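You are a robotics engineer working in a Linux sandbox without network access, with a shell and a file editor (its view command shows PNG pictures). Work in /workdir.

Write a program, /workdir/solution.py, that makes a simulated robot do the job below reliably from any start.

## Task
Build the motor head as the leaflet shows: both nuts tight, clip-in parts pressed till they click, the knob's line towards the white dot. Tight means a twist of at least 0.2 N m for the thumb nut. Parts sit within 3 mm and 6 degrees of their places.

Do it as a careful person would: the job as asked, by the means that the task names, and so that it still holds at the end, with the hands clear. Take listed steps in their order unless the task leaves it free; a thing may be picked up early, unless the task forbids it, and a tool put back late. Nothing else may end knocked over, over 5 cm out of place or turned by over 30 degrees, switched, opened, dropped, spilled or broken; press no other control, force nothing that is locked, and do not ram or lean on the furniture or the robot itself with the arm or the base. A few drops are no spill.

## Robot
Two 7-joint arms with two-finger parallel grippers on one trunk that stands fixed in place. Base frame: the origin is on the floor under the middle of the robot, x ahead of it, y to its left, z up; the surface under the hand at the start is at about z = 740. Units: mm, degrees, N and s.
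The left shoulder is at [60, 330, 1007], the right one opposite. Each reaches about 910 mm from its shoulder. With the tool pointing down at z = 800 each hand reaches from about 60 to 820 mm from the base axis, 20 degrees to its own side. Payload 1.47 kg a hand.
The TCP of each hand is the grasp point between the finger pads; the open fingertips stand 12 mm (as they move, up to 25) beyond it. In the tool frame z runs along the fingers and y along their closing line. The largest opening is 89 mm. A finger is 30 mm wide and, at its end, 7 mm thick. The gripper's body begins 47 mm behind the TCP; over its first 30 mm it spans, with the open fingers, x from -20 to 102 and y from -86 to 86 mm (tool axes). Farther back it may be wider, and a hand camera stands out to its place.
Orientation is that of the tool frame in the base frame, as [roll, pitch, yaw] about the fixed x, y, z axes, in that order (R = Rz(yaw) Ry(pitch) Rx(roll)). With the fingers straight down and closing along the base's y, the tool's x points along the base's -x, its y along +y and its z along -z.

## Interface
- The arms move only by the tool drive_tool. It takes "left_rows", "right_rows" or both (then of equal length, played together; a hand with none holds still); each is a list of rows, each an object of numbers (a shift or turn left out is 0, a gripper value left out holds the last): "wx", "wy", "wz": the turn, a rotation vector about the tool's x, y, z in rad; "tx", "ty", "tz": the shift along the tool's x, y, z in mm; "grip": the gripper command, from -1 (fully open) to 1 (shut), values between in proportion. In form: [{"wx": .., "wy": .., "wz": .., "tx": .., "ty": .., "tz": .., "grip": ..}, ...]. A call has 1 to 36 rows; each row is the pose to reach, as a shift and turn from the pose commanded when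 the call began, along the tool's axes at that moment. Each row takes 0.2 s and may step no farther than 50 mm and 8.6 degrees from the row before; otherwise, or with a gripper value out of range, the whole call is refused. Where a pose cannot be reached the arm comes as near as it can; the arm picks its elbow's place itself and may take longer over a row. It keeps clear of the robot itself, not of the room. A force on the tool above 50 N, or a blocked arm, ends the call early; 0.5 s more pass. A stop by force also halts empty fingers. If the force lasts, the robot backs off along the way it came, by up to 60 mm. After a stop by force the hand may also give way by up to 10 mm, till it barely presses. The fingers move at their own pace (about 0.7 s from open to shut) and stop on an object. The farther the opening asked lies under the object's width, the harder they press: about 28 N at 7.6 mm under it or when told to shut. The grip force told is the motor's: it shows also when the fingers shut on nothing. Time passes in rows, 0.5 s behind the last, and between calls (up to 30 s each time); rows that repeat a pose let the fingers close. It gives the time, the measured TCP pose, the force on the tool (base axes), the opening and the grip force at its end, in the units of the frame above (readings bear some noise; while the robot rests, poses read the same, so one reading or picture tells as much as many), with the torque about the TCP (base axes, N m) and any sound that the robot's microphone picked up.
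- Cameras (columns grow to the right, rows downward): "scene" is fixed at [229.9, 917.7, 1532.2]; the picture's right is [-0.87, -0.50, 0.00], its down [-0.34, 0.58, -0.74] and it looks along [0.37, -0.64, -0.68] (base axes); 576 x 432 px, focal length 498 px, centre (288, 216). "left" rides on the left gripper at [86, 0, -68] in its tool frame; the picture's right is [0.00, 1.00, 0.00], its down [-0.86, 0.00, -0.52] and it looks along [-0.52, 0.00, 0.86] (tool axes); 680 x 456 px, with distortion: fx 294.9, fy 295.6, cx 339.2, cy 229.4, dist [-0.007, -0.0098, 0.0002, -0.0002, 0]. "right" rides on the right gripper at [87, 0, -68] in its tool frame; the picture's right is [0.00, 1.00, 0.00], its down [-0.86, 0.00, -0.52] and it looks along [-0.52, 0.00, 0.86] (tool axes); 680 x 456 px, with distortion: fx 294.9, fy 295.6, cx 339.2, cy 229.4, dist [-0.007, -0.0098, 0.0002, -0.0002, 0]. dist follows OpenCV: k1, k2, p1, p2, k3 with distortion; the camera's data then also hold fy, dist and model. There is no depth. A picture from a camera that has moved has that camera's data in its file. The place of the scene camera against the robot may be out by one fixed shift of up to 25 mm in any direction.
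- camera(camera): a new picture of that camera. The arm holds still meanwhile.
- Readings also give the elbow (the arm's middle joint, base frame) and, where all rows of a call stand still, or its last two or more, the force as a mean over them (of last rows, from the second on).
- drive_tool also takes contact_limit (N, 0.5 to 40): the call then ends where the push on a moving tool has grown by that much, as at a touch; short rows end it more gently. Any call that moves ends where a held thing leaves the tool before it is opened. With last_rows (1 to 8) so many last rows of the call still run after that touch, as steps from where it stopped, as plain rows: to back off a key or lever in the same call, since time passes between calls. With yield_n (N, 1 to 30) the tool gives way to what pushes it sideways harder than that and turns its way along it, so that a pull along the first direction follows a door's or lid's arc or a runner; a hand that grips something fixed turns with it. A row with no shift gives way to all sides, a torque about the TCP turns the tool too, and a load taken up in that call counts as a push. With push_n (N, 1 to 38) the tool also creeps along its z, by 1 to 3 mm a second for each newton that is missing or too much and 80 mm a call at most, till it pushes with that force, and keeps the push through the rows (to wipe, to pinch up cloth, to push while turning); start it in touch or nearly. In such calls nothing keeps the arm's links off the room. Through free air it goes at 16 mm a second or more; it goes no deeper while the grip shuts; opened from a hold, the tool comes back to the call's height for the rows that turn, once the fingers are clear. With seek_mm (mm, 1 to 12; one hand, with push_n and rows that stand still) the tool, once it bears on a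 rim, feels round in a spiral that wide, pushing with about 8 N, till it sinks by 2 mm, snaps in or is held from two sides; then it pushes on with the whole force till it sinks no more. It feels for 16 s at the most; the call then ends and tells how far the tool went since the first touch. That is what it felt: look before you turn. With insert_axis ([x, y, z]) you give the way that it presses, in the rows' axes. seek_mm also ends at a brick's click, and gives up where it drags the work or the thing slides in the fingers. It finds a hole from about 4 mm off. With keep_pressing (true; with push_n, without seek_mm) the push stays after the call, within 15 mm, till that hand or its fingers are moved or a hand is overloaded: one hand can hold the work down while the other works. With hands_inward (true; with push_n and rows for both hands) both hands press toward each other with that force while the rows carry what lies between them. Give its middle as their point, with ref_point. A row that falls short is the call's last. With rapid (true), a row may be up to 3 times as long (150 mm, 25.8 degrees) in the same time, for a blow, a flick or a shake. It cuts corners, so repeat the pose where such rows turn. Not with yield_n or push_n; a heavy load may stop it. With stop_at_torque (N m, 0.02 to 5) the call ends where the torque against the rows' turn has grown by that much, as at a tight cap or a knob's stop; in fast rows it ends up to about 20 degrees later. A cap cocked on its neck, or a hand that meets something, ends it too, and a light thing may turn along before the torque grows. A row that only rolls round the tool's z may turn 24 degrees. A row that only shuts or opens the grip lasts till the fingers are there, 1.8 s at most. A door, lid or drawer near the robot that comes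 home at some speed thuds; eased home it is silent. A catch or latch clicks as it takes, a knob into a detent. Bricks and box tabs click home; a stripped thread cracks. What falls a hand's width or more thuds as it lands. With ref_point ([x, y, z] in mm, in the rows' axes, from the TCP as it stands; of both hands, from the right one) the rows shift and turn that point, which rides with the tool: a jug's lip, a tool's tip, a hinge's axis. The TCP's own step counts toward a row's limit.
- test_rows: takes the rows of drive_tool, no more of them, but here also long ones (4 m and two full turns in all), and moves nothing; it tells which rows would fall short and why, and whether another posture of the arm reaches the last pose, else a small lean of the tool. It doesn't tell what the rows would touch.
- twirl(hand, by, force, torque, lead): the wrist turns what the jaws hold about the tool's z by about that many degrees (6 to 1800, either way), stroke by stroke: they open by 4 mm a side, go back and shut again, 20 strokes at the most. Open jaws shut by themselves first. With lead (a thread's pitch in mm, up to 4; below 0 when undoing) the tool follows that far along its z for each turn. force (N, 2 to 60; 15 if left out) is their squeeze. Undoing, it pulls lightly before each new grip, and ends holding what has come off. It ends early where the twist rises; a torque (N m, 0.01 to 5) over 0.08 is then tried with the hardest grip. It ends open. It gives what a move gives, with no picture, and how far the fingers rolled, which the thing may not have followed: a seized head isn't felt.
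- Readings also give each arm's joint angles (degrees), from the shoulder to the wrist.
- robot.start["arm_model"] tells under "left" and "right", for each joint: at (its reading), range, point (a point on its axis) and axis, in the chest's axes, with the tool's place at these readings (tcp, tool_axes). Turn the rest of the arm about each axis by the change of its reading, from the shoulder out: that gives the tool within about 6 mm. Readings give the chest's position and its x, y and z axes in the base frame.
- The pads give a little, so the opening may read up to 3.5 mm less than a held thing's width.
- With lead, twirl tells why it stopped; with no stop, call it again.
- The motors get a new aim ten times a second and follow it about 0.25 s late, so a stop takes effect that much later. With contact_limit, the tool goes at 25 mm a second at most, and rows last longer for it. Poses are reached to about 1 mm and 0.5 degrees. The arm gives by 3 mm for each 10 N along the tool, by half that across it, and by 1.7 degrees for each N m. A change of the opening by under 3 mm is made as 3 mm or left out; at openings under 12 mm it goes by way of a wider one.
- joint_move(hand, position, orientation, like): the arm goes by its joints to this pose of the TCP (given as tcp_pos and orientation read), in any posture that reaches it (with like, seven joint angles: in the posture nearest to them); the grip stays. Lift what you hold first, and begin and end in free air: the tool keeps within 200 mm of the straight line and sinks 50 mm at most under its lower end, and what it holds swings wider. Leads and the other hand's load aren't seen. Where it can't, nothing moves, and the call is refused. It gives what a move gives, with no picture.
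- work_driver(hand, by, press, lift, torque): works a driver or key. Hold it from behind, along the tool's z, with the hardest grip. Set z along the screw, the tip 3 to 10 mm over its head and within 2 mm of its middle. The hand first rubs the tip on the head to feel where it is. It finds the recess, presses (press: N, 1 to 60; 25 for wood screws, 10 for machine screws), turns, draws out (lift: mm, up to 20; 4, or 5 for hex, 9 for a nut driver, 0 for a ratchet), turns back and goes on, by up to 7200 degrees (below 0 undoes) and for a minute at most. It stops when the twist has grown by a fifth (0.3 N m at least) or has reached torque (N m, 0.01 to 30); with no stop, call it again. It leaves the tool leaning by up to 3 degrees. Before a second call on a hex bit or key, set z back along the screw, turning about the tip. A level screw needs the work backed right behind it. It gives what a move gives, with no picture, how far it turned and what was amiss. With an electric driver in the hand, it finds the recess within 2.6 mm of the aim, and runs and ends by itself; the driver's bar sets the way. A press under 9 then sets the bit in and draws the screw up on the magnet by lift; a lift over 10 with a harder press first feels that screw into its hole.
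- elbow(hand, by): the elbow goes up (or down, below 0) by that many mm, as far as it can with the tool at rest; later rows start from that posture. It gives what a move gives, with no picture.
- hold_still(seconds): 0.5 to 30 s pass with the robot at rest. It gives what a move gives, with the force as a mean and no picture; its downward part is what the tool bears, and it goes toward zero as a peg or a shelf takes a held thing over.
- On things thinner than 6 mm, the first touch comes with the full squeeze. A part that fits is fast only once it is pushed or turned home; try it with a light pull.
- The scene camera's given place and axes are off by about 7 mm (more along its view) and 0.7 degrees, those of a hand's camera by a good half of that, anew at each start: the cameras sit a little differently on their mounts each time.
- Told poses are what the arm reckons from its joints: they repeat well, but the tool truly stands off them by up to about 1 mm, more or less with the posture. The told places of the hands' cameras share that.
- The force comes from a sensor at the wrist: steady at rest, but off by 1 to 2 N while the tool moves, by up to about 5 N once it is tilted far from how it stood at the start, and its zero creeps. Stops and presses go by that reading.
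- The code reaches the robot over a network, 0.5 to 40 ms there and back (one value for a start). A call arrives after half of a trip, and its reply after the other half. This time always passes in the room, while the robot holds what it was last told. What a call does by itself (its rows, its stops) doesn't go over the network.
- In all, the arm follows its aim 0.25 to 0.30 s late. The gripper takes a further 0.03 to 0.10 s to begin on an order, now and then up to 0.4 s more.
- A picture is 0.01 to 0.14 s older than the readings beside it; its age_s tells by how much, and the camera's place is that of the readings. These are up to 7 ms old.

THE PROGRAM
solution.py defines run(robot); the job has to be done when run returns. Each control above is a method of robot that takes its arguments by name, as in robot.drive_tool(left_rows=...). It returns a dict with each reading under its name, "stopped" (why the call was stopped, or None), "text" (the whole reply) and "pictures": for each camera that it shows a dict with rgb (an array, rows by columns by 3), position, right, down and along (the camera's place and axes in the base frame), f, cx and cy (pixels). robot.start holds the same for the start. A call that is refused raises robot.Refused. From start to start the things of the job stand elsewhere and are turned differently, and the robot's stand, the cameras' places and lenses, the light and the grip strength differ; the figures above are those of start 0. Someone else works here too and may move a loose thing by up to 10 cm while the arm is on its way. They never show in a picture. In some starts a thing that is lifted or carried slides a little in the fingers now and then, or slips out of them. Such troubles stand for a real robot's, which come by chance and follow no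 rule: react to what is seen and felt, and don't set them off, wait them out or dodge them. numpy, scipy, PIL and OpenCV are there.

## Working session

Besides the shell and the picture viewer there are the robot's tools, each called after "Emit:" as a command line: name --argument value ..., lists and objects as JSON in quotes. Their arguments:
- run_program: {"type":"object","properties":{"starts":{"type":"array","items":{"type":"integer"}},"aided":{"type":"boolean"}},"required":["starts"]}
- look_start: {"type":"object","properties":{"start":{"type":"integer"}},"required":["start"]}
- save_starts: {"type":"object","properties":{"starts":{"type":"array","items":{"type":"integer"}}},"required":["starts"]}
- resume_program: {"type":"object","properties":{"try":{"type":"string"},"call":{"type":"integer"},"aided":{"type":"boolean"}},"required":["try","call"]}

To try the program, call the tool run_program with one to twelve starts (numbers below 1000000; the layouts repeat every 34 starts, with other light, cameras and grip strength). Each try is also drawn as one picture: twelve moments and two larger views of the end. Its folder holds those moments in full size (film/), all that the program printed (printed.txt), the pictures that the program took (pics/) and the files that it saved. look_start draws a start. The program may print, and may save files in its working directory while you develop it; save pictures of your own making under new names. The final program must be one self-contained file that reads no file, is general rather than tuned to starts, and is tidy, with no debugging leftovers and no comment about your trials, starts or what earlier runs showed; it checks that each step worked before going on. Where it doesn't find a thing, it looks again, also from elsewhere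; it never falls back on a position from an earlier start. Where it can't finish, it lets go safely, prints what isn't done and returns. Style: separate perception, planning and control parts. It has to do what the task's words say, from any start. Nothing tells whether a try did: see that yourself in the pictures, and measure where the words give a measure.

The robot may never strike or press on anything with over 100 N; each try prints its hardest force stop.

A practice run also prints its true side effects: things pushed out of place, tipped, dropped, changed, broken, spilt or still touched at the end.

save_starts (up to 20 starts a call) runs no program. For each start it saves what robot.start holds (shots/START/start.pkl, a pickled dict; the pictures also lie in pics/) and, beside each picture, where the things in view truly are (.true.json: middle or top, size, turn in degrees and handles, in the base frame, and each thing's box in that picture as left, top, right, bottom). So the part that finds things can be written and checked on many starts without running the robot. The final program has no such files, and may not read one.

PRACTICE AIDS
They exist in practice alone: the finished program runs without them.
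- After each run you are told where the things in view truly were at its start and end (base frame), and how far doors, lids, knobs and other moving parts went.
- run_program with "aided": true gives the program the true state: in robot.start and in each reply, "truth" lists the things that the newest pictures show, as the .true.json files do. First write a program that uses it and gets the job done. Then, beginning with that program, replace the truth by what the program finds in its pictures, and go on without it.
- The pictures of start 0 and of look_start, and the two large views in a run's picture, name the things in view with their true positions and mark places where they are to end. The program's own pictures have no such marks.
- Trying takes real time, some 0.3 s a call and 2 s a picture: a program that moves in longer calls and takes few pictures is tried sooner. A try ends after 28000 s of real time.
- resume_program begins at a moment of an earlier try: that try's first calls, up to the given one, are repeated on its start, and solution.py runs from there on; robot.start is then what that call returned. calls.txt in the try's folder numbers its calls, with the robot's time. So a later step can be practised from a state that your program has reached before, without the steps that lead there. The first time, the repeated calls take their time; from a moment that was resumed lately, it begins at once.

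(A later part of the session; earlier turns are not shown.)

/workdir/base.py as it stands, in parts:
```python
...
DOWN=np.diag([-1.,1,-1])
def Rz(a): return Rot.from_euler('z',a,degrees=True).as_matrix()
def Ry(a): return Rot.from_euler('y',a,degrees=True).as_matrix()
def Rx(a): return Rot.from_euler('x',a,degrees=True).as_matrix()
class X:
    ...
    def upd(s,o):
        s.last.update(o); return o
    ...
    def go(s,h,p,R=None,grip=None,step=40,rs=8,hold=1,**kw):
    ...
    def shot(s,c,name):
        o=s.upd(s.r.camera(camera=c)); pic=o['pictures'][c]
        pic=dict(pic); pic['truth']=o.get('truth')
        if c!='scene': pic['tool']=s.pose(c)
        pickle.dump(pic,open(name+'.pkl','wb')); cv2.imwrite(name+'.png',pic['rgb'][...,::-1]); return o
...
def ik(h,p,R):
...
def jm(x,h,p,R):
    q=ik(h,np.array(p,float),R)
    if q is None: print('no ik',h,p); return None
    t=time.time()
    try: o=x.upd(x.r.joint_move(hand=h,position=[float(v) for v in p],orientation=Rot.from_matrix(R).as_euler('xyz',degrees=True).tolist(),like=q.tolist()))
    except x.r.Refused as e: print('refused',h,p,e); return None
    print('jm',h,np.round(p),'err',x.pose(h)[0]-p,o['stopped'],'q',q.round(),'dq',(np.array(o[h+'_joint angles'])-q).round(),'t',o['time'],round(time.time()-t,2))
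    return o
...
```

View /workdir/v/a.png

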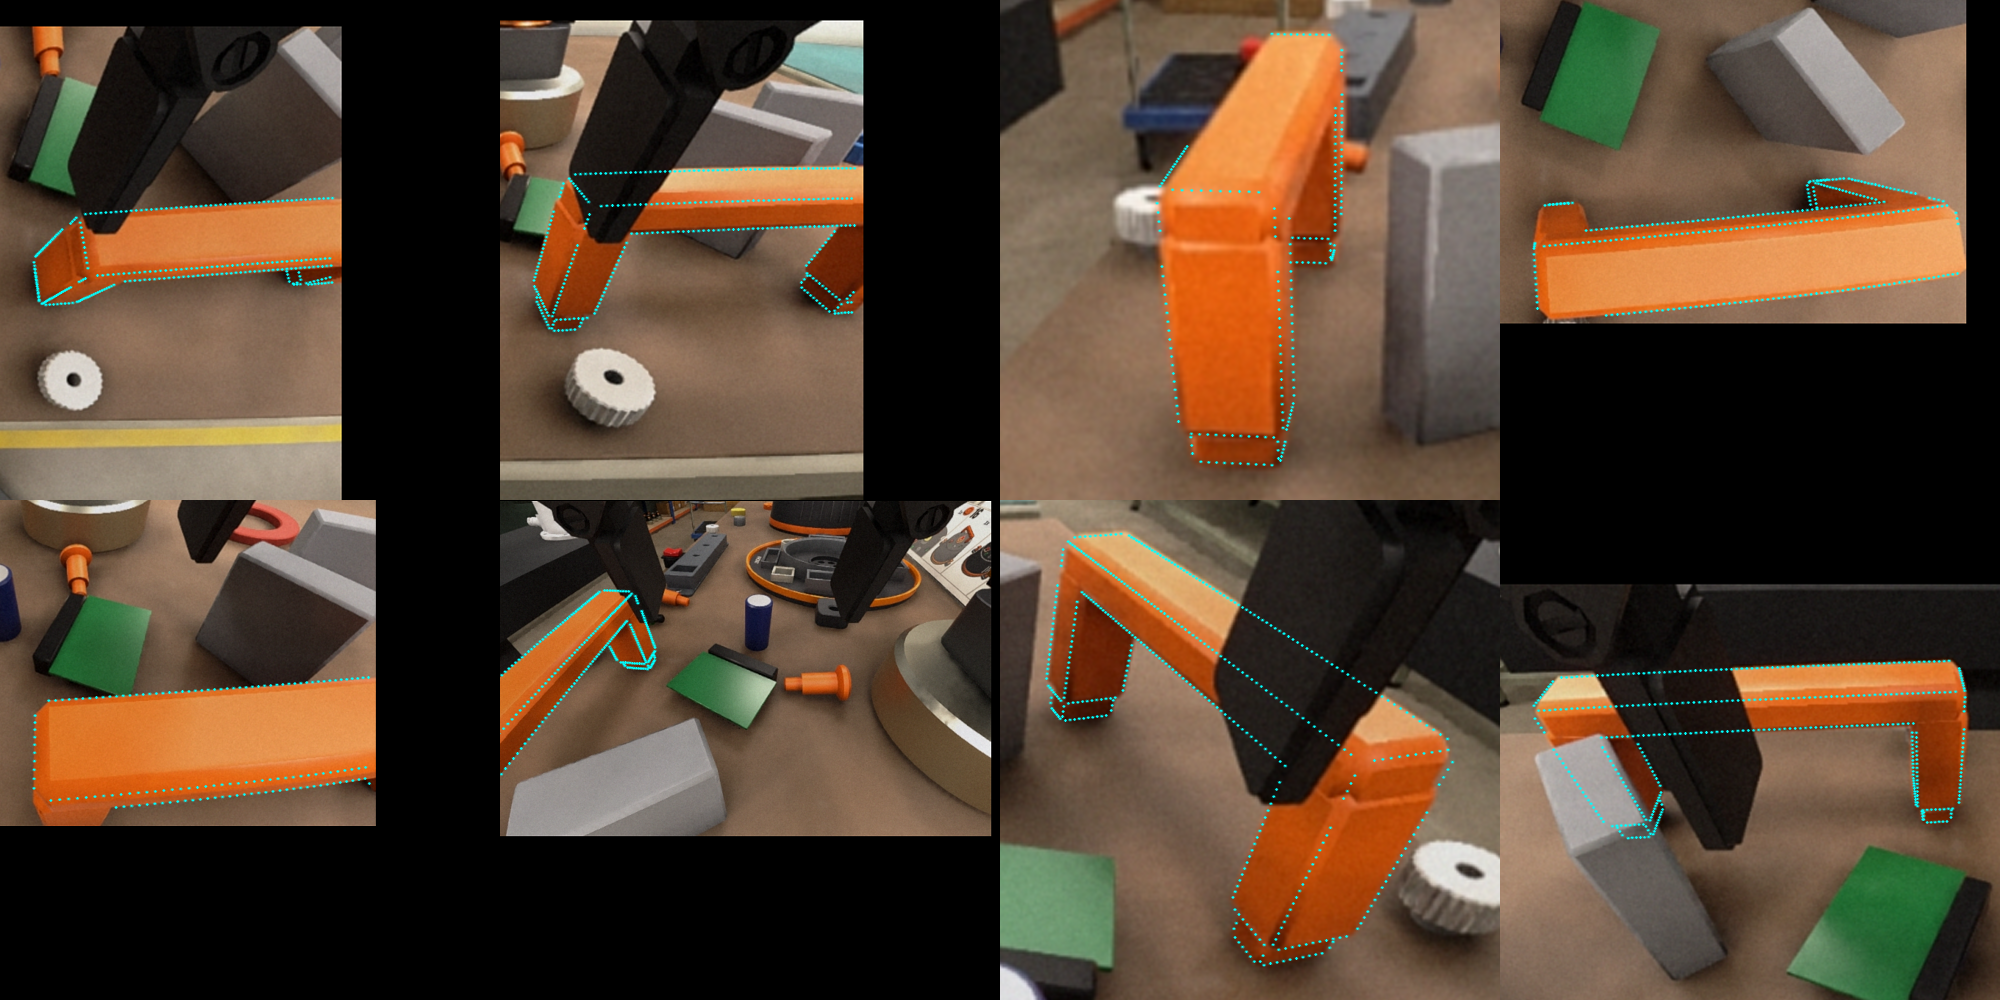

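```bash
cd /workdir && cat > exp1.py <<'E'
def say(o,tag=''):
    t=o['text'];keep=[l for l in t.split('\n') if not any(k in l for k in('right_','joint angles','elbow','chest','left_orientation','truth'))]
    print('   >>',tag,' | '.join(keep)[:900])
def tool(yaw,tilt=0,az=0):
    return Rot.from_rotvec(Rz(az)@[0,-1,0]*np.radians(tilt)).as_matrix()@Rz(yaw)@DOWN
def still(x,h,n,grip=None,**k):
    r={} if grip is None else {'grip':grip}
    o=x.upd(x.r.drive_tool(**{h+'_rows':[dict(r,tx=0.)]*n},**k));return o
def G(w): return float(np.clip(1-w/44.4,-1,1))
def truth(x,name):
    o=x.r.camera(camera='scene');print('TRUTH',[(t['name'],t['centre'],t['yaw'],t['tilt']) for t in o['truth'] if any(n in t['name'] for n in name)])
def pick(x,h,p,R,w0,up=120):
    p=np.array(p,float)
    jm(x,h,p+[0,0,up],R);x.go(h,p+[0,0,40],R,grip=G(w0));x.go(h,p,R,step=15)
    say(still(x,h,1,grip=1.),'grip');x.go(h,p+[0,0,up],R,step=25);say(x.upd(x.r.hold_still(seconds=.5)),'weigh')
def run(robot):
    x=X(robot);h='left'
    jm(x,'right',[350,-450,1050],DOWN)
    D=np.array([606,180,740.]);RD=Rz(-90)
    # board by its edges, closing along world y
    R=tool(180)
    pick(x,h,[588,-53,740+46],R,89)
    t=D+RD@[0,-86,8+46]
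    x.go(h,t+[0,0,100],R);x.go(h,t+[0,0,15],R)
    say(x.go(h,t+[0,0,-4],R,step=3,contact_limit=4),'touch')
    say(still(x,h,10,push_n=10),'push10')
    say(still(x,h,10,push_n=25),'push25')
    say(still(x,h,1,grip=-1.),'open');x.go(h,t+[0,0,100],R);truth(x,['board','deck'])
    x.go(h,t+[0,0,60],R,grip=1.)
    say(x.go(h,t+[0,0,10],R,step=5,contact_limit=4),'touch')
    say(still(x,h,10,push_n=20),'push20')
    say(still(x,h,10,push_n=37),'push37')
    x.go(h,t+[0,0,130],R,grip=-1.);truth(x,['board','deck'])
    # filter
    R=tool(38+180)
    pick(x,h,[510,-93,740+55],R,45,up=170)
    t=D+RD@[0,88,8+55];R=tool(90+180)
    x.go(h,[510,-93,1000],R);x.go(h,[t[0],t[1],1000],R);x.go(h,t+[0,0,25],R)
    say(x.go(h,t+[0,0,-4],R,step=3,contact_limit=4),'touch')
    say(still(x,h,2,push_n=12,seek_mm=4),'seek')
    say(still(x,h,10,push_n=30),'push30')
    say(still(x,h,1,grip=G(32)),'open');x.go(h,[t[0],t[1],1000],R);truth(x,['filter','deck'])
    x.go(h,[520,150,1000],tool(180),grip=-1.);x.shot('left','a')
E
cat base.py exp1.py > solution.py
```

```text
(no output)
```

Emit:
run_program --starts '[0]' --aided true

```text
start 0: the program ran to its end; ended at 73 s after 38 calls; force stops 0; side effects: none; picture: runs/009_start0/film.png
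truly, at the start (base frame, mm): head deck middle [606.0, 180.0, 818.0], turned -90.0 degrees; motor gasket middle [754.0, -288.0, 745.0], turned -37.0 degrees; built motor middle [680.0, -73.0, 796.0], turned 92.0 degrees; motor mount middle [646.0, -264.0, 747.0], turned -117.0 degrees; exhaust filter middle [510.0, -93.0, 770.0], turned 38.0 degrees; head cover middle [660.0, 585.0, 814.0], turned -179.0 degrees; air filter pad middle [473.0, 495.0, 747.0], turned -51.0 degrees; silencer block middle [475.0, -321.0, 773.0], turned 29.0 degrees; silencer block middle [611.0, -183.0, 773.0], turned -74.0 degrees; cord post middle [532.0, 409.0, 749.0], turned 167.0 degrees; cord post middle [395.0, 159.0, 749.0], turned 72.0 degrees; speed board middle [588.0, -53.0, 768.0], turned -90.0 degrees; round capacitor middle [487.0, -11.0, 751.0], turned -101.0 degrees; square relay middle [492.0, -165.0, 751.0], turned 164.0 degrees; thumb nut middle [604.0, 423.0, 749.0], turned -29.0 degrees; thumb nut middle [432.0, 51.0, 749.0], turned 19.0 degrees
truly, at the end (base frame, mm): head deck middle [606.0, 180.0, 818.0], turned -90.0 degrees; motor gasket middle [754.0, -288.0, 745.0], turned -37.0 degrees; built motor middle [680.0, -73.0, 796.0], turned 92.0 degrees; motor mount middle [646.0, -264.0, 747.0], turned -117.0 degrees; exhaust filter middle [693.0, 180.0, 778.0], turned 90.0 degrees; head cover middle [660.0, 585.0, 814.0], turned -179.0 degrees; air filter pad middle [473.0, 495.0, 747.0], turned -51.0 degrees; silencer block middle [475.0, -321.0, 773.0], turned 29.0 degrees; silencer block middle [611.0, -183.0, 773.0], turned -74.0 degrees; cord post middle [532.0, 409.0, 749.0], turned 167.0 degrees; cord post middle [395.0, 159.0, 749.0], turned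 72.0 degrees; speed board middle [520.0, 180.0, 776.0], turned -90.0 degrees; round capacitor middle [487.0, -11.0, 751.0], turned -101.0 degrees; square relay middle [492.0, -165.0, 751.0], turned 164.0 degrees; thumb nut middle [604.0, 423.0, 749.0], turned -29.0 degrees; thumb nut middle [432.0, 51.0, 749.0], turned 19.0 degrees
 -0.1] 0.3 None F [0.2, -0.2, -0.2] w 20.0 [48.0, 29.6, -6.8, 71.7, 3.2, 78.9, 131.2]
go left [ 694.  180. 1000.] err [0.2 0.5 0.3] 0.22 None F [0.0, -0.1, -0.2] w 20.0 [20.0, 40.1, -12.5, 55.3, 8.0, 85.2, 99.9]
go left [694. 180. 828.] err [-0.5 -0.  -0.5] 0.33 None F [0.1, 0.1, -0.1] w 20.0 [21.3, 44.5, -11.6, 76.4, 9.3, 60.1, 98.1]
go left [694. 180. 799.] err [-0.6 -0.8 21.1] 0.37 stopped in row 5 (left hand): the force on the tool changed by as much as was asked; the commanded pose now lies on the row's line, as far along as the tool got F [-0.4, 0.0, 0.1] w 20.0 [21.4, 45.2, -11.5, 76.5, 9.4, 59.4, 98.1]
   >> touch time: 59.7 | left_tcp_pos: [693.4, 179.2, 820.1] | left_ft_force: [-0.4, 0.0, 0.1] | left_wrist_torque: [0.01, 0.06, -0.01] | left_grip_width: 20.0 | left_grip_force: 28.6 | left joints allow a turn about the tool's z of: [300.0, -90.0] | stopped in row 5 (left hand): the force on the tool changed by as much as was asked; the commanded pose now lies on the row's line, as far along as the tool got
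   >> seek time: 63.5 | left_tcp_pos: [692.6, 180.0, 803.0] | left_ft_force: [-0.3, 0.3, 0.4] | left_mean force: [-1.64, 0.15, 5.68] | left_wrist_torque: [-0.09, 0.03, -0.05] | left_grip_width: 20.0 | left_grip_force: 28.3 | left joints allow a turn about the tool's z of: [300.0, -90.0] | the left tool went since the first touch: [-1.2, 0.8, -17.2] | stopped in row 2 (left hand): it sank and bears again, or is held from two sides; the commanded pose is now the measured one
   >> push30 time: 66.1 | left_tcp_pos: [692.7, 180.0, 802.8] | left_ft_force: [-17.8, 4.1, 29.1] | left_mean force: [-15.48, 3.7, 25.03] | left_wrist_torque: [-0.02, 0.49, -0.06] | left_grip_width: 20.0 | left_grip_force: 27.8 | left joints allow a turn about the tool's z of: [300.0, -90.0]
   >> open time: 67.9 | left_tcp_pos: [692.7, 180.0, 802.8] | left_ft_force: [0.1, 0.1, 0.1] | left_mean force: [0.11, 0.01, 0.13] | left_wrist_torque: [0.0, 0.03, 0.0] | left_grip_width: 32.0 | left_grip_force: 0.0 | left joints allow a turn about the tool's z of: [300.0, -90.0]
go left [ 694.  180. 1000.] err [  0.   -1.  -18.7] 0.25 None F [-0.2, 0.2, -0.2] w 32.0 [20.5, 39.9, -12.6, 58.6, 8.0, 82.4, 99.8]
TRUTH [('head deck', [606.0, 180.0, 818.0], -90.0, 0), ('exhaust filter', [693.0, 180.0, 778.0], 90.0, 0), ('air filter pad', [473.0, 495.0, 747.0], -51.0, 0)]
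go left [ 520.  150. 1000.] err [-0.3 -0.1 -1.2] 0.3 None F [0.1, 0.1, 0.0] w 88.4 [21.8, 3.4, -0.4, 107.7, -0.2, 68.8, 21.5]
```

```bash
cd /workdir && cut -c1-520 runs/009_start0/printed.txt | sed 's/left joints allow[^|]*//; s/left_//g' | head -32
```

```text
jm right [ 350 -450 1050] err [ 0.  -0.2  0.1] None q [-52. -36.  22. 132.  13.  81. 144.] dq [ 1.  0. -1.  0. -1. -0.  1.] t 6.3 3.83
jm left [588. -53. 906.] err [-0.1 -0.3  0.4] None q [36. 40.  0. 70. -0. 70. 36.] dq [ 1. -0. -1.  0.  1. -0. -0.] t 10.8 2.92
go left [588. -53. 826.] err [-0.4  0.4 -0.8] 0.1 None F [-0.2, -0.2, 0.0] w 88.8 [36.5, 44.2, -0.7, 76.6, 0.5, 59.2, 35.7]
go left [588. -53. 786.] err [ 0.8 -0.6  0.9] 0.3 None F [0.5, -0.2, 0.9] w 88.8 [36.5, 47.4, -0.7, 77.6, 0.4, 54.8, 35.8]
   >> grip time: 15.3 | tcp_pos: [588.7, -53.0, 787.0] | ft_force: [1.0, -1.0, 1.9] | mean force: [0.22, -0.32, 1.94] | wrist_torque: [0.09, -0.04, -0.03] | grip_width: 68.0 | grip_force: 27.7 | 
go left [588. -53. 906.] err [ 0.   0.1 -0.9] 0.0 None F [0.2, -0.1, -0.5] w 68.0 [36.2, 39.9, -0.4, 70.4, 0.3, 69.8, 35.8]
   >> weigh time: 18.1 | tcp_pos: [588.0, -52.9, 905.0] | ft_force: [0.2, 0.1, -0.4] | mean force: [0.18, 0.0, -0.4] | wrist_torque: [-0.01, 0.04, -0.01] | grip_width: 68.0 | grip_force: 28.0
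go left [520. 180. 894.] err [ 0.  -0.3  0.8] 0.44 None F [0.3, -0.1, -0.4] w 68.0 [23.3, 7.7, -5.3, 120.1, 0.7, 52.7, 17.5]
go left [520. 180. 809.] err [0.6 0.  0.3] 0.2 None F [0.0, -0.1, -0.4] w 68.0 [22.5, 16.3, -4.6, 124.8, 2.4, 39.0, 16.2]
go left [520. 180. 790.] err [ 0.9 -0.3  6.5] 0.25 stopped in row 6 (left hand): the force on the tool changed by as much as was asked; the commanded pose now lies on the row's line, as far along as the tool got F [0.4, 0.3, 1.1] w 68.0 [22.4, 18.0, -4.5, 125.0, 2.5, 37.0, 16.1]
   >> touch time: 23.6 | tcp_pos: [520.9, 179.7, 796.5] | ft_force: [0.4, 0.3, 1.1] | wrist_torque: [0.04, -0.02, 0.0] | grip_width: 68.0 | grip_force: 27.6 | | stopped in row 6 (left hand): the force on the tool changed by as much as was asked; the commanded pose now lies on the row's line, as far along as the tool got
   >> push10 time: 26.2 | tcp_pos: [521.7, 179.6, 796.4] | ft_force: [-2.2, 1.3, 11.2] | mean force: [-1.55, 1.15, 9.28] | wrist_torque: [0.11, 0.12, 0.0] | grip_width: 68.0 | grip_force: 28.3 | 
   >> push25 time: 28.8 | tcp_pos: [521.7, 180.0, 795.1] | ft_force: [-8.5, 4.5, 25.1] | mean force: [-7.91, 4.1, 23.39] | wrist_torque: [0.15, 0.16, -0.03] | grip_width: 68.0 | grip_force: 28.1 | | heard: snap
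   >> open time: 30.6 | tcp_pos: [521.1, 180.1, 795.1] | ft_force: [0.1, -0.1, -0.1] | mean force: [0.02, -0.03, 0.15] | wrist_torque: [0.01, 0.01, 0.0] | grip_width: 88.8 | grip_force: 0.0 | 
go left [520. 180. 894.] err [  0.4   0.  -12.6] 0.51 None F [0.1, 0.1, -0.2] w 88.8 [22.5, 9.0, -4.6, 120.8, 1.0, 50.8, 17.2]
TRUTH [('head deck', [606.0, 180.0, 818.0], -90.0, 0), ('speed board', [520.0, 180.0, 776.0], -90.0, 0)]
go left [520. 180. 854.] err [-0.4 -0.7 -0.1] 0.2 None F [0.2, 0.0, -0.2] w 0.0 [22.4, 11.3, -4.4, 122.9, 1.3, 46.0, 17.2]
go left [520. 180. 804.] err [ 0.2 -0.8 24.4] 0.2 stopped in row 7 (left hand): the force on the tool changed by as much as was asked; the commanded pose now lies on the row's line, as far along as the tool got F [0.0, 0.1, 0.9] w 0.0 [22.2, 14.1, -4.2, 124.0, 1.6, 42.1, 17.0]
   >> touch time: 35.5 | tcp_pos: [520.2, 179.2, 828.4] | ft_force: [0.0, 0.1, 0.9] | wrist_torque: [0.01, 0.02, 0.0] | grip_width: 0.0 | grip_force: 21.7 | | stopped in row 7 (left hand): the force on the tool changed by as much as was asked; the commanded pose now lies on the row's line, as far along as the tool got
   >> push20 time: 38.1 | tcp_pos: [520.2, 179.2, 828.0] | ft_force: [-9.9, 2.6, 21.3] | mean force: [-8.56, 2.22, 18.49] | wrist_torque: [0.07, 0.19, 0.02] | grip_width: 0.0 | grip_force: 22.0 | 
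   >> push37 time: 40.6 | tcp_pos: [520.0, 179.1, 827.9] | ft_force: [-17.2, 5.1, 35.5] | mean force: [-17.41, 5.17, 35.78] | wrist_torque: [0.14, 0.3, 0.02] | grip_width: 0.0 | grip_force: 21.6 | 
go left [520. 180. 924.] err [  0.4   0.6 -18.3] 0.22 None F [0.1, -0.3, -0.1] w 88.8 [22.0, 6.7, -4.1, 119.4, 0.5, 54.1, 17.6]
TRUTH [('head deck', [606.0, 180.0, 818.0], -90.0, 0), ('speed board', [520.0, 180.0, 776.0], -90.0, 0)]
jm left [510. -93. 965.] err [ 0.3 -0.4  0.2] None q [41. 30.  3. 77. -1. 73. 82.] dq [ 1. -0. -2.  0.  1. -0. -0.] t 44.1 1.29
go left [510. -93. 835.] err [-1.   1.1 -0.5] 0.22 None F [0.1, 0.1, 0.0] w 45.2 [42.6, 36.1, 0.9, 88.7, -0.9, 55.4, 81.8]
go left [510. -93. 795.] err [ 0.  -0.6  0. ] 0.36 None F [0.2, 0.0, 0.1] w 45.2 [42.3, 40.0, 1.1, 89.1, -0.5, 51.2, 81.5]
   >> grip time: 48.2 | tcp_pos: [510.0, -93.6, 795.0] | ft_force: [0.2, 0.0, 0.0] | mean force: [0.12, 0.02, 0.03] | wrist_torque: [0.01, 0.02, 0.0] | grip_width: 20.0 | grip_force: 28.0 | 
go left [510. -93. 965.] err [-0.1  0.   0.5] 0.33 None F [0.2, 0.0, -0.4] w 20.0 [42.3, 29.7, 1.2, 76.8, -0.3, 73.5, 81.4]
   >> weigh time: 51.4 | tcp_pos: [509.9, -92.9, 965.2] | ft_force: [0.1, 0.1, -0.3] | mean force: [0.17, 0.04, -0.32] | wrist_torque: [-0.01, 0.02, 0.01] | grip_width: 20.0 | grip_force: 27.3
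go left [ 510.  -93. 1000.] err [-0.5  0.2 -0.1] 0.3 None F [0.2, -0.2, -0.2] w 20.0 [48.0, 29.6, -6.8, 71.7, 3.2, 78.9, 131.2]
go left [ 694.  180. 1000.] err [0.2 0.5 0.3] 0.22 None F [0.0, -0.1, -0.2] w 20.0 [20.0, 40.1, -12.5, 55.3, 8.0, 85.2, 99.9]
go left [694. 180. 828.] err [-0.5 -0.  -0.5] 0.33 None F [0.1, 0.1, -0.1] w 20.0 [21.3, 44.5, -11.6, 76.4, 9.3, 60.1, 98.1]
```

View /workdir/runs/009_start0/a.png

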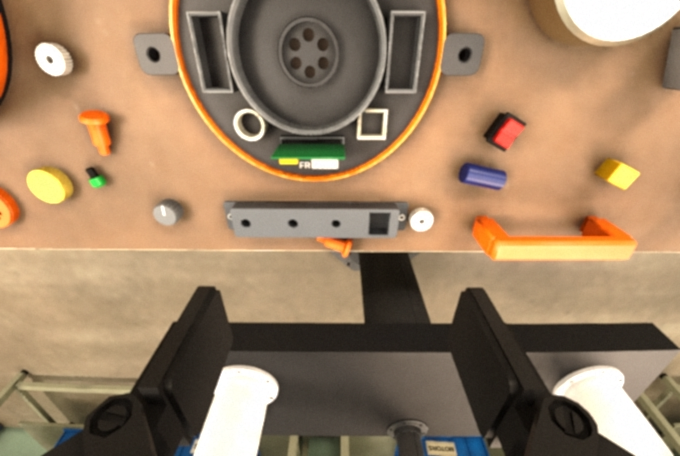

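```bash
cd /workdir && tail -3 runs/009_start0/calls.txt | cut -c1-200; python - <<'E'
s=open('exp1.py').read()
head=s[:s.index('def run(')].replace("' | '.join(keep)[:900]","' | '.join(keep).replace('left_','')[:700]").replace("'truth')","'truth','joints allow','grip_force')")
open('exph.py','w').write(head)
E
cat > exp2.py <<'E'
def run(robot):
    x=X(robot);h='left'
    D=np.array([606,180,740.]);RD=Rz(-90)
    # motor: bridge along world y (yaw 92) -> close along world x
    R=tool(92+180,14,-25)
    R=Ry(-0)@Rot.from_rotvec([0,0,0]).as_matrix()@Rx(-18)@Rz(272)@DOWN
    print(R,ik(h,np.array([680,-73,840.]),R),ik(h,np.array([680,-73,900.]),R))
    pick(x,h,[680,-73,740+107],R,60,up=70)
    R2=Rz(-2)@R;t=D+[0,0,8+107]
    x.go(h,[640,-40,950],R2,step=20);x.go(h,t+[0,0,95],R2,step=25);say(x.go(h,t+[0,0,40],R2,step=20),'above')
    say(x.go(h,t+[0,0,-4],R2,step=4,contact_limit=5),'touch')
    ax=[float(v) for v in R2.T@[0,0,-1]]
    say(still(x,h,2,push_n=12,seek_mm=4,insert_axis=ax),'seek')
    say(still(x,h,10,push_n=25,insert_axis=ax),'push25')
    say(still(x,h,1,grip=G(50)),'open');say(x.go(h,t+[0,0,100],R2),'up');say(still(x,h,2),'still');truth(x,['motor','deck'])
    # cover
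    R=tool(180)
    x.go(h,[560,300,1020],R)
    pick(x,h,[660,585,740+134+17],R,75,up=30)
    x.go(h,[620,560,1070],R,step=20)
    R2=Rz(89)@R
    x.go(h,[606,400,1070],R2,step=20);say(x.go(h,[606,180,1070],R2,step=20),'over')
    x.shot('scene','s1')
    say(x.go(h,[606,180,740+8+151+30],R2,step=10,contact_limit=5),'down')
    say(x.go(h,[606,180,740+8+151-10],R2,step=3,contact_limit=5),'touch')
    say(still(x,h,2,push_n=12,seek_mm=4),'seek')
    say(still(x,h,10,push_n=30),'push30')
    say(still(x,h,1,grip=G(80)),'open');say(x.go(h,[606,180,1000],R2),'up')
    x.go(h,[500,180,1050],tool(180),grip=-1.);x.shot('left','a');truth(x,[''])
E
cat base.py exph.py exp2.py > solution.py
```

```text
36 69.9 s camera
37 73.2 s drive_tool
38 73.3 s camera
```

Emit:
resume_program --try "runs/009_start0" --call 38 --aided true

```text
start 0: the program ran to its end; ended at 169 s after 36 calls; force stops 1, the hardest at 50 N; side effects: none; picture: runs/010_start0/film.png
truly, at the start (base frame, mm): head deck middle [606.0, 180.0, 818.0], turned -90.0 degrees; motor gasket middle [754.0, -288.0, 745.0], turned -37.0 degrees; built motor middle [680.0, -73.0, 796.0], turned 92.0 degrees; motor mount middle [646.0, -264.0, 747.0], turned -117.0 degrees; exhaust filter middle [510.0, -93.0, 770.0], turned 38.0 degrees; head cover middle [660.0, 585.0, 814.0], turned -179.0 degrees; air filter pad middle [473.0, 495.0, 747.0], turned -51.0 degrees; silencer block middle [475.0, -321.0, 773.0], turned 29.0 degrees; silencer block middle [611.0, -183.0, 773.0], turned -74.0 degrees; cord post middle [532.0, 409.0, 749.0], turned 167.0 degrees; cord post middle [395.0, 159.0, 749.0], turned 72.0 degrees; speed board middle [588.0, -53.0, 768.0], turned -90.0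 degrees; round capacitor middle [487.0, -11.0, 751.0], turned -101.0 degrees; square relay middle [492.0, -165.0, 751.0], turned 164.0 degrees; thumb nut middle [604.0, 423.0, 749.0], turned -29.0 degrees; thumb nut middle [432.0, 51.0, 749.0], turned 19.0 degrees
truly, at the end (base frame, mm): head deck middle [614.0, 183.0, 818.0], turned -86.0 degrees; motor gasket middle [754.0, -288.0, 745.0], turned -37.0 degrees; built motor middle [614.0, 182.0, 810.0], turned 93.0 degrees; motor mount middle [646.0, -264.0, 747.0], turned -117.0 degrees; head cover middle [616.0, 182.0, 826.0], turned -87.0 degrees; air filter pad middle [473.0, 495.0, 747.0], turned -51.0 degrees; silencer block middle [475.0, -321.0, 773.0], turned 29.0 degrees; silencer block middle [611.0, -183.0, 773.0], turned -74.0 degrees; cord post middle [532.0, 409.0, 749.0], turned 167.0 degrees; cord post middle [395.0, 159.0, 749.0], turned 72.0 degrees; round capacitor middle [487.0, -11.0, 751.0], turned -101.0 degrees; square relay middle [492.0, -165.0, 751.0], turned 164.0 degrees; thumb nut middle [604.0, 423.0, 749.0], turned -29.0 degrees; thumb nut middle [432.0, 51.0, 749.0], turned 19.0 degrees; red rocker middle [537.0, -21.0, 753.0], turned 64.0 degrees; pilot lens middle [483.0, 436.0, 747.0], turned 13.0 degrees
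s asked; the commanded pose now lies on the row's line, as far along as the tool got F [0.0, 0.4, -1.2] w 50.4 [16.2, 20.6, -1.0, 97.9, 0.2, 61.2, 104.4]
   >> touch time: 144.2 | tcp_pos: [607.2, 180.3, 921.1] | ft_force: [0.0, 0.4, -1.2] | wrist_torque: [-0.14, -0.12, 0.0] | grip_width: 50.4 | stopped in row 6 (left hand): the force on the tool changed by as much as was asked; the commanded pose now lies on the row's line, as far along as the tool got
   >> seek time: 161.3 | tcp_pos: [609.3, 183.0, 919.8] | ft_force: [-0.3, 2.9, 3.4] | mean force: [-0.22, 0.07, 3.82] | wrist_torque: [0.06, -0.44, 0.29] | grip_width: 50.4 | the left tool went since the first touch: [2.5, 2.8, -0.7]
   >> push30 time: 163.9 | tcp_pos: [610.9, 182.8, 915.8] | ft_force: [-12.7, 7.0, 25.2] | mean force: [-10.35, 6.24, 20.95] | wrist_torque: [-0.08, -1.57, 0.49] | grip_width: 50.4
   >> open time: 164.8 | tcp_pos: [608.3, 181.8, 902.8] | ft_force: [-7.6, 1.4, 11.4] | mean force: [-9.7, 6.59, 24.14] | wrist_torque: [-0.22, 0.8, -0.18] | grip_width: 69.2 | stops so far: 1, the hardest at 50 N | stopped in row 1 (left hand): the force on the tool passed its limit at 50 N (the readings are from after the stop); the commanded pose is now the measured one
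go left [ 606.  180. 1000.] err [ 1.1 -0.6  1.3] 0.37 None F [0.0, 0.1, 0.1] w 63.2 [16.8, 18.2, -1.7, 88.0, 0.3, 74.0, 104.5]
   >> up time: 166.2 | tcp_pos: [607.1, 179.4, 1001.3] | ft_force: [0.0, 0.1, 0.1] | wrist_torque: [-0.02, 0.0, -0.01] | grip_width: 63.2 | stops so far: 1, the hardest at 50 N
go left [ 500.  180. 1050.] err [-1.   1.2 -1.1] 0.51 None F [0.2, -0.2, 0.4] w 88.8 [14.3, -3.4, 4.3, 107.4, 0.2, 75.7, 18.3]
TRUTH [('head deck', [614.0, 183.0, 818.0], -86.0, 0), ('motor gasket', [754.0, -288.0, 745.0], -37.0, 0), ('built motor', [614.0, 182.0, 810.0], 93.0, 0), ('motor mount', [646.0, -264.0, 747.0], -117.0, 0), ('exhaust filter', [700.0, 188.0, 778.0], 94.0, 0), ('head cover', [616.0, 182.0, 826.0], -87.0, 2), ('air filter pad', [473.0, 495.0, 747.0], -51.0, 0), ('silencer block', [475.0, -321.0, 773.0], 29.0, 0), ('silencer block', [611.0, -183.0, 773.0], -74.0, 0), ('cord post', [532.0, 409.0, 749.0], 167.0, 80), ('cord post', [395.0, 159.0, 749.0], 72.0, 80), ('speed board', [528.0, 177.0, 776.0], -86.0, 0), ('round capacitor', [487.0, -11.0, 751.0], -101.0, 90), ('square relay', [492.0, -165.0, 751.0], 164.0, 90), ('thumb nut', [604.0, 423.0, 749.0], -29.0, 0), ('thumb nut', [432.0, 51.0, 749.0], 19.0, 0)]
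```

```bash
cd /workdir && cut -c1-420 runs/010_start0/printed.txt | sed 's/the commanded pose now lies on the row.s line, as far along as the tool got//; s/stopped in row//; s/(left hand): the force on the tool changed by as much as was asked/TOUCH/' | head -42
```

```text
[[-0.03  1.    0.  ]
 [ 0.95  0.03 -0.31]
 [-0.31 -0.01 -0.95]] [ 22.55  59.4   12.82  51.94   5.47  60.72 118.  ] [ 22.55  57.63  13.96  45.42   4.17  68.84 120.  ]
jm left [680. -73. 917.] err [ 0.1 -0.2 -0.7] None q [ 24.  58.  12.  42.   6.  72. 120.] dq [ 1.  1. -1. -1.  1.  1. -0.] t 76.0 1.28
go left [680. -73. 887.] err [-0.8  0.3 -0.9] 0.15 None F [0.2, -0.3, -1.4] w 60.5 [23.6, 57.0, 10.9, 48.3, 7.3, 66.4, 118.3]
go left [680. -73. 847.] err [ 0.4 -0.3  1.4] 0.26 None F [0.7, -0.4, -0.3] w 60.5 [23.5, 58.8, 10.7, 51.4, 7.7, 61.6, 117.2]
   >> grip time: 79.5 | tcp_pos: [680.0, -73.5, 848.3] | ft_force: [-2.0, 0.0, -0.5] | mean force: [-0.88, 0.06, 0.01] | wrist_torque: [-0.07, -0.27, 0.03] | grip_width: 28.3
go left [680. -73. 917.] err [ 1.2 -0.1  0.5] 0.34 None F [0.9, -0.3, -11.7] w 28.3 [24.5, 58.7, 10.1, 40.0, 7.3, 73.1, 119.7]
   >> weigh time: 82.7 | tcp_pos: [681.3, -73.2, 917.7] | ft_force: [0.7, -0.4, -11.8] | mean force: [0.69, -0.19, -11.76] | wrist_torque: [0.01, 0.1, -0.03] | grip_width: 28.3
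go left [640. -40. 950.] err [ 0.7  0.6 -0.8] 0.35 None F [0.7, -0.2, -11.6] w 28.3 [18.6, 40.5, 14.3, 66.7, 7.4, 65.9, 116.3]
go left [606. 180. 950.] err [-0.8 -1.  -0.2] 0.35 None F [1.0, -0.8, -11.7] w 28.9 [-0.6, 17.4, 11.0, 100.1, 16.8, 61.3, 91.6]
go left [606. 180. 895.] err [ 0.1  0.9 -0.6] 0.38 None F [0.6, -0.3, -11.9] w 28.9 [-0.3, 21.0, 10.7, 104.3, 17.7, 53.7, 89.6]
   >> above time: 89.0 | tcp_pos: [606.1, 180.9, 894.4] | ft_force: [0.6, -0.3, -11.9] | wrist_torque: [0.0, 0.1, -0.03] | grip_width: 28.9
go left [606. 180. 851.] err [ 0.3  0.4 29. ] 0.48  6 TOUCH;  F [0.9, 0.4, -8.9] w 28.9 [0.1, 22.3, 10.5, 104.7, 17.4, 52.4, 89.6]
   >> touch time: 90.8 | tcp_pos: [606.3, 180.4, 880.0] | ft_force: [0.9, 0.4, -8.9] | wrist_torque: [0.0, 0.19, -0.06] | grip_width: 28.9 |  6 TOUCH; 
   >> seek time: 107.1 | tcp_pos: [612.4, 181.9, 864.3] | ft_force: [2.6, 0.7, -7.5] | mean force: [2.88, 1.03, -3.6] | wrist_torque: [-0.01, -0.02, -0.01] | grip_width: 28.9 | the left tool went since the first touch: [6.1, 1.4, -15.7] |  2 (left hand): it sank and bears again, or is held from two sides; the commanded pose is now the measured one
   >> push25 time: 109.7 | tcp_pos: [614.0, 182.2, 864.0] | ft_force: [-6.7, 3.2, 13.5] | mean force: [-5.67, 3.0, 10.62] | wrist_torque: [-0.07, 0.39, -0.08] | grip_width: 28.9
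   >> open time: 112.3 | tcp_pos: [613.6, 182.5, 864.1] | ft_force: [0.5, -0.4, -0.3] | mean force: [0.5, -0.38, -2.01] | wrist_torque: [0.04, 0.08, -0.02] | grip_width: 50.4
go left [606. 180. 955.] err [ -0.3  -1.1 -14.9] 0.7 None F [0.5, -0.3, -0.4] w 50.4 [1.1, 18.3, 9.3, 100.0, 16.6, 60.8, 92.1]
   >> up time: 113.8 | tcp_pos: [605.7, 178.9, 940.1] | ft_force: [0.5, -0.3, -0.4] | wrist_torque: [0.02, 0.07, -0.02] | grip_width: 50.4
   >> still time: 114.8 | tcp_pos: [605.6, 178.8, 940.0] | ft_force: [0.5, -0.4, -0.3] | mean force: [0.52, -0.32, -0.35] | wrist_torque: [0.04, 0.08, -0.03] | grip_width: 50.4
TRUTH [('head deck', [614.0, 183.0, 818.0], -86.0, 0), ('motor gasket', [754.0, -288.0, 745.0], -37.0, 0), ('built motor', [614.0, 182.0, 810.0], 93.0, 0), ('motor mount', [646.0, -264.0, 747.0], -117.0, 0)]
go left [ 560.  300. 1020.] err [0.  0.  0.1] 0.37 None F [-0.1, -0.2, 0.2] w 50.4 [-7.6, 4.5, 11.3, 102.9, -0.6, 72.7, 3.7]
jm left [660. 585. 921.] err [-0.6 -0.2 -0.1] None q [-21.  39.  -3.  69.   2.  72. -24.] dq [-1. -0.  1.  0. -0. -0.  0.] t 119.5 1.08
go left [660. 585. 931.] err [ 0.7 -0.3  0.6] 0.32 None F [-0.1, 0.0, 0.0] w 75.1 [-21.4, 39.1, -2.3, 67.4, 1.2, 73.4, -23.6]
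go left [660. 585. 891.] err [ 0.   0.8 -0.2] 0.22 None F [0.1, 0.1, 0.1] w 75.1 [-21.7, 40.5, -2.1, 71.8, 1.7, 67.7, -24.1]
   >> grip time: 124.7 | tcp_pos: [661.1, 585.7, 894.4] | ft_force: [0.7, -0.4, 5.5] | mean force: [0.05, -0.45, 3.96] | wrist_torque: [-0.24, 0.17, -0.06] | grip_width: 50.4
go left [660. 585. 921.] err [-1.1 -0.2 -4.1] 0.35 None F [0.2, 0.1, -4.1] w 50.4 [-21.6, 39.5, -2.3, 69.1, 1.6, 71.7, -23.7]
   >> weigh time: 126.9 | tcp_pos: [658.8, 584.7, 916.5] | ft_force: [0.2, 0.1, -4.2] | mean force: [0.19, 0.07, -4.19] | wrist_torque: [0.0, 0.02, -0.01] | grip_width: 50.4
go left [ 620.  560. 1070.] err [-0.2  0.   0.4] 0.32 None F [0.0, 0.0, -4.1] w 50.4 [-20.9, 28.7, -2.3, 61.2, 1.1, 90.1, -23.2]
go left [ 606.  400. 1070.] err [ 0.5  0.2 -0.8] 0.45 None F [-0.3, 0.1, -3.9] w 50.4 [0.2, 15.1, -8.9, 81.3, 1.9, 83.9, 80.4]
go left [ 606.  180. 1070.] err [-0.1 -0.4  0.4] 0.32 None F [-0.2, 0.1, -4.3] w 50.4 [15.9, 18.3, -0.7, 76.5, 0.5, 85.1, 104.3]
   >> over time: 135.9 | tcp_pos: [605.9, 179.6, 1070.4] | ft_force: [-0.2, 0.1, -4.3] | wrist_torque: [-0.01, 0.01, 0.02] | grip_width: 50.4
go left [606. 180. 929.] err [1.1 0.  0.8] 0.37 None F [0.0, -0.2, -3.9] w 50.4 [16.0, 20.2, -0.9, 97.0, 0.6, 62.7, 104.0]
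   >> down time: 142.4 | tcp_pos: [607.1, 180.0, 929.8] | ft_force: [0.0, -0.2, -3.9] | wrist_torque: [0.03, 0.0, 0.0] | grip_width: 50.4
go left [606. 180. 889.] err [ 1.2  0.3 32.1] 0.37  6 TOUCH;  F [0.0, 0.4, -1.2] w 50.4 [16.2, 20.6, -1.0, 97.9, 0.2, 61.2, 104.4]
   >> touch time: 144.2 | tcp_pos: [607.2, 180.3, 921.1] | ft_force: [0.0, 0.4, -1.2] | wrist_torque: [-0.14, -0.12, 0.0] | grip_width: 50.4 |  6 TOUCH; 
   >> seek time: 161.3 | tcp_pos: [609.3, 183.0, 919.8] | ft_force: [-0.3, 2.9, 3.4] | mean force: [-0.22, 0.07, 3.82] | wrist_torque: [0.06, -0.44, 0.29] | grip_width: 50.4 | the left tool went since the first touch: [2.5, 2.8, -0.7]
   >> push30 time: 163.9 | tcp_pos: [610.9, 182.8, 915.8] | ft_force: [-12.7, 7.0, 25.2] | mean force: [-10.35, 6.24, 20.95] | wrist_torque: [-0.08, -1.57, 0.49] | grip_width: 50.4
   >> open time: 164.8 | tcp_pos: [608.3, 181.8, 902.8] | ft_force: [-7.6, 1.4, 11.4] | mean force: [-9.7, 6.59, 24.14] | wrist_torque: [-0.22, 0.8, -0.18] | grip_width: 69.2 | stops so far: 1, the hardest at 50 N |  1 (left hand): the force on the tool passed its limit at 50 N (the readings are from after the stop); the commanded pose is now the measured one
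go left [ 606.  180. 1000.] err [ 1.1 -0.6  1.3] 0.37 None F [0.0, 0.1, 0.1] w 63.2 [16.8, 18.2, -1.7, 88.0, 0.3, 74.0, 104.5]
   >> up time: 166.2 | tcp_pos: [607.1, 179.4, 1001.3] | ft_force: [0.0, 0.1, 0.1] | wrist_torque: [-0.02, 0.0, -0.01] | grip_width: 63.2 | stops so far: 1, the hardest at 50 N
```

View /workdir/runs/010_start0/film.png

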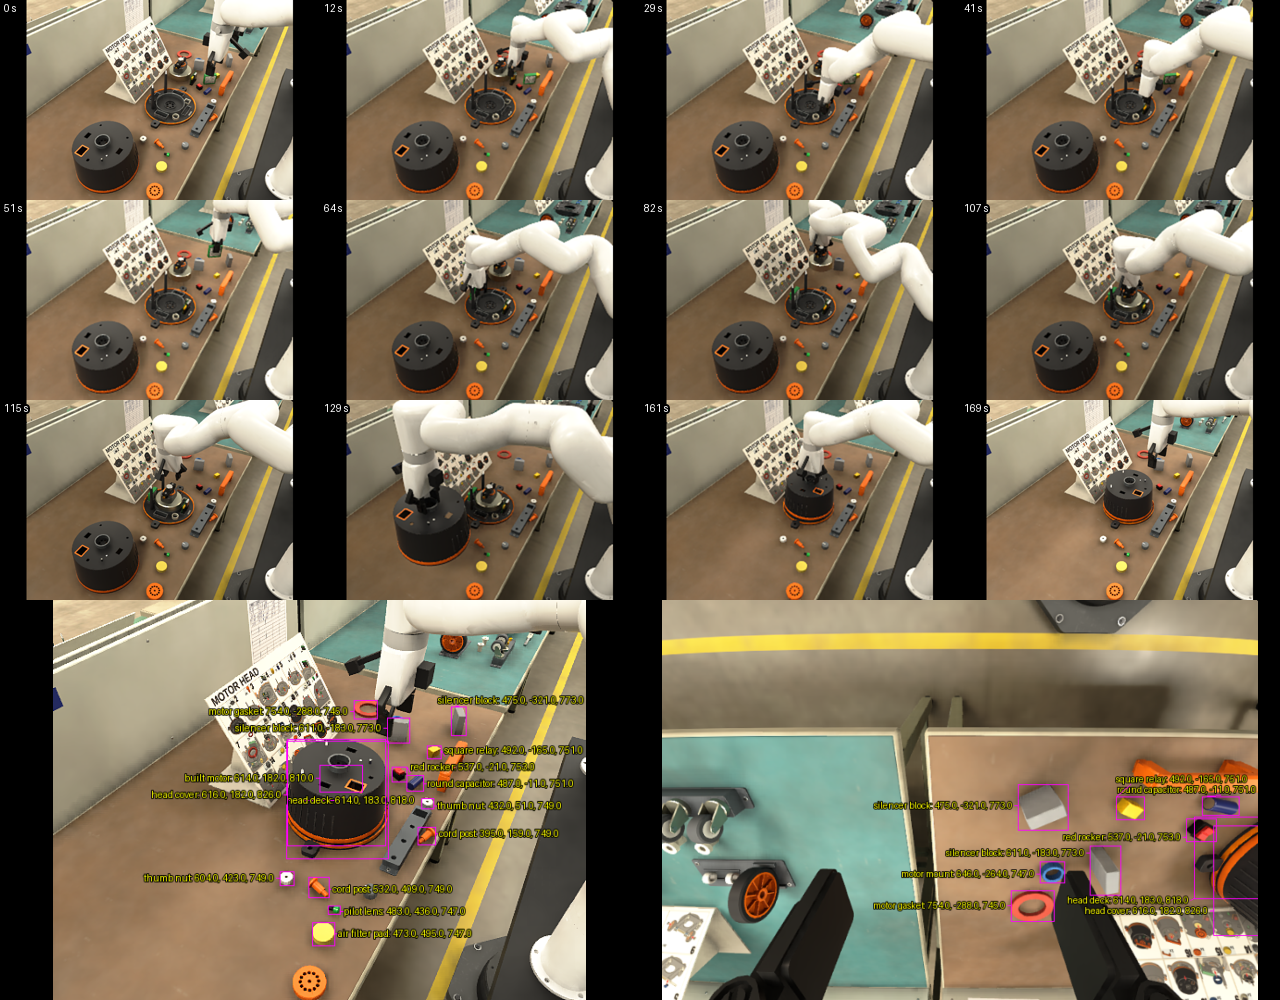

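```bash
cd /workdir
sed -n 50,58p runs/010_start0/calls.txt; cat > exp3.py <<'E'
def run(robot):
    x=X(robot);h='left'
    D=np.array([614,183,740.]);RD=Rz(-86)
    R=tool(180)
    x.go(h,[560,300,1020],R)
    pick(x,h,[660,585,740+132+25],R,75,up=30)
    x.go(h,[620,560,1070],R,step=20)
    R2=Rz(93)@R
    x.go(h,[606,400,1070],R2,step=20);x.go(h,[614,183,1070],R2,step=20)
    say(x.go(h,[614,183,740+8+157+30],R2,step=10,contact_limit=5),'down')
    say(x.go(h,[614,183,740+8+157-10],R2,step=3,contact_limit=5),'touch')
    say(still(x,h,2,push_n=12,seek_mm=4),'seek')
    say(still(x,h,10,push_n=30),'push30')
    say(x.upd(robot.hold_still(seconds=1)),'hold')
    say(still(x,h,3),'zero rows')
    say(x.upd(robot.drive_tool(left_rows=[{'tz':-3.}]*2)),'up3')
    say(still(x,h,4,push_n=2),'push2')
    say(still(x,h,1,grip=G(70)),'open');say(x.go(h,[614,183,1000],R2),'up');truth(x,['cover','deck'])
    for nut,sx in (([604,423],-1),([432,51],1)):
        R=tool(180)
        x.go(h,[nut[0],nut[1],1000],R)
        pick(x,h,[nut[0],nut[1],740+8+25],R,50,up=150)
        t=D+RD@[61*sx,61,0];R=tool(90+180+4) if sx<0 else tool(94)
        x.go(h,[nut[0],nut[1],1000],R);x.go(h,t+[0,0,260],R);x.go(h,t+[0,0,156+33+8],R)
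        say(x.go(h,t+[0,0,140+33],R,step=3,contact_limit=4),'touch')
        say(still(x,h,2,push_n=6,seek_mm=3),'seek')
        for k in range(3):
            o=x.upd(robot.twirl(hand=h,by=1440,force=20,torque=.35,lead=1.));say(o,'twirl')
            if 'twist' in o['text'] or 'tight' in o['text']: break
        x.go(h,t+[0,0,260],grip=G(60));truth(x,['nut','deck','cover'])
    x.go(h,[560,180,1030],tool(180),grip=-1.);x.shot('left','a')
E
cat base.py exph.py exp3.py > solution.py
```

```text
50 109.7 s drive_tool
51 112.3 s drive_tool
52 113.8 s drive_tool
53 114.8 s drive_tool
54 114.8 s camera
55 118.0 s drive_tool
56 119.5 s joint_move
57 121.2 s drive_tool
58 122.6 s drive_tool
```

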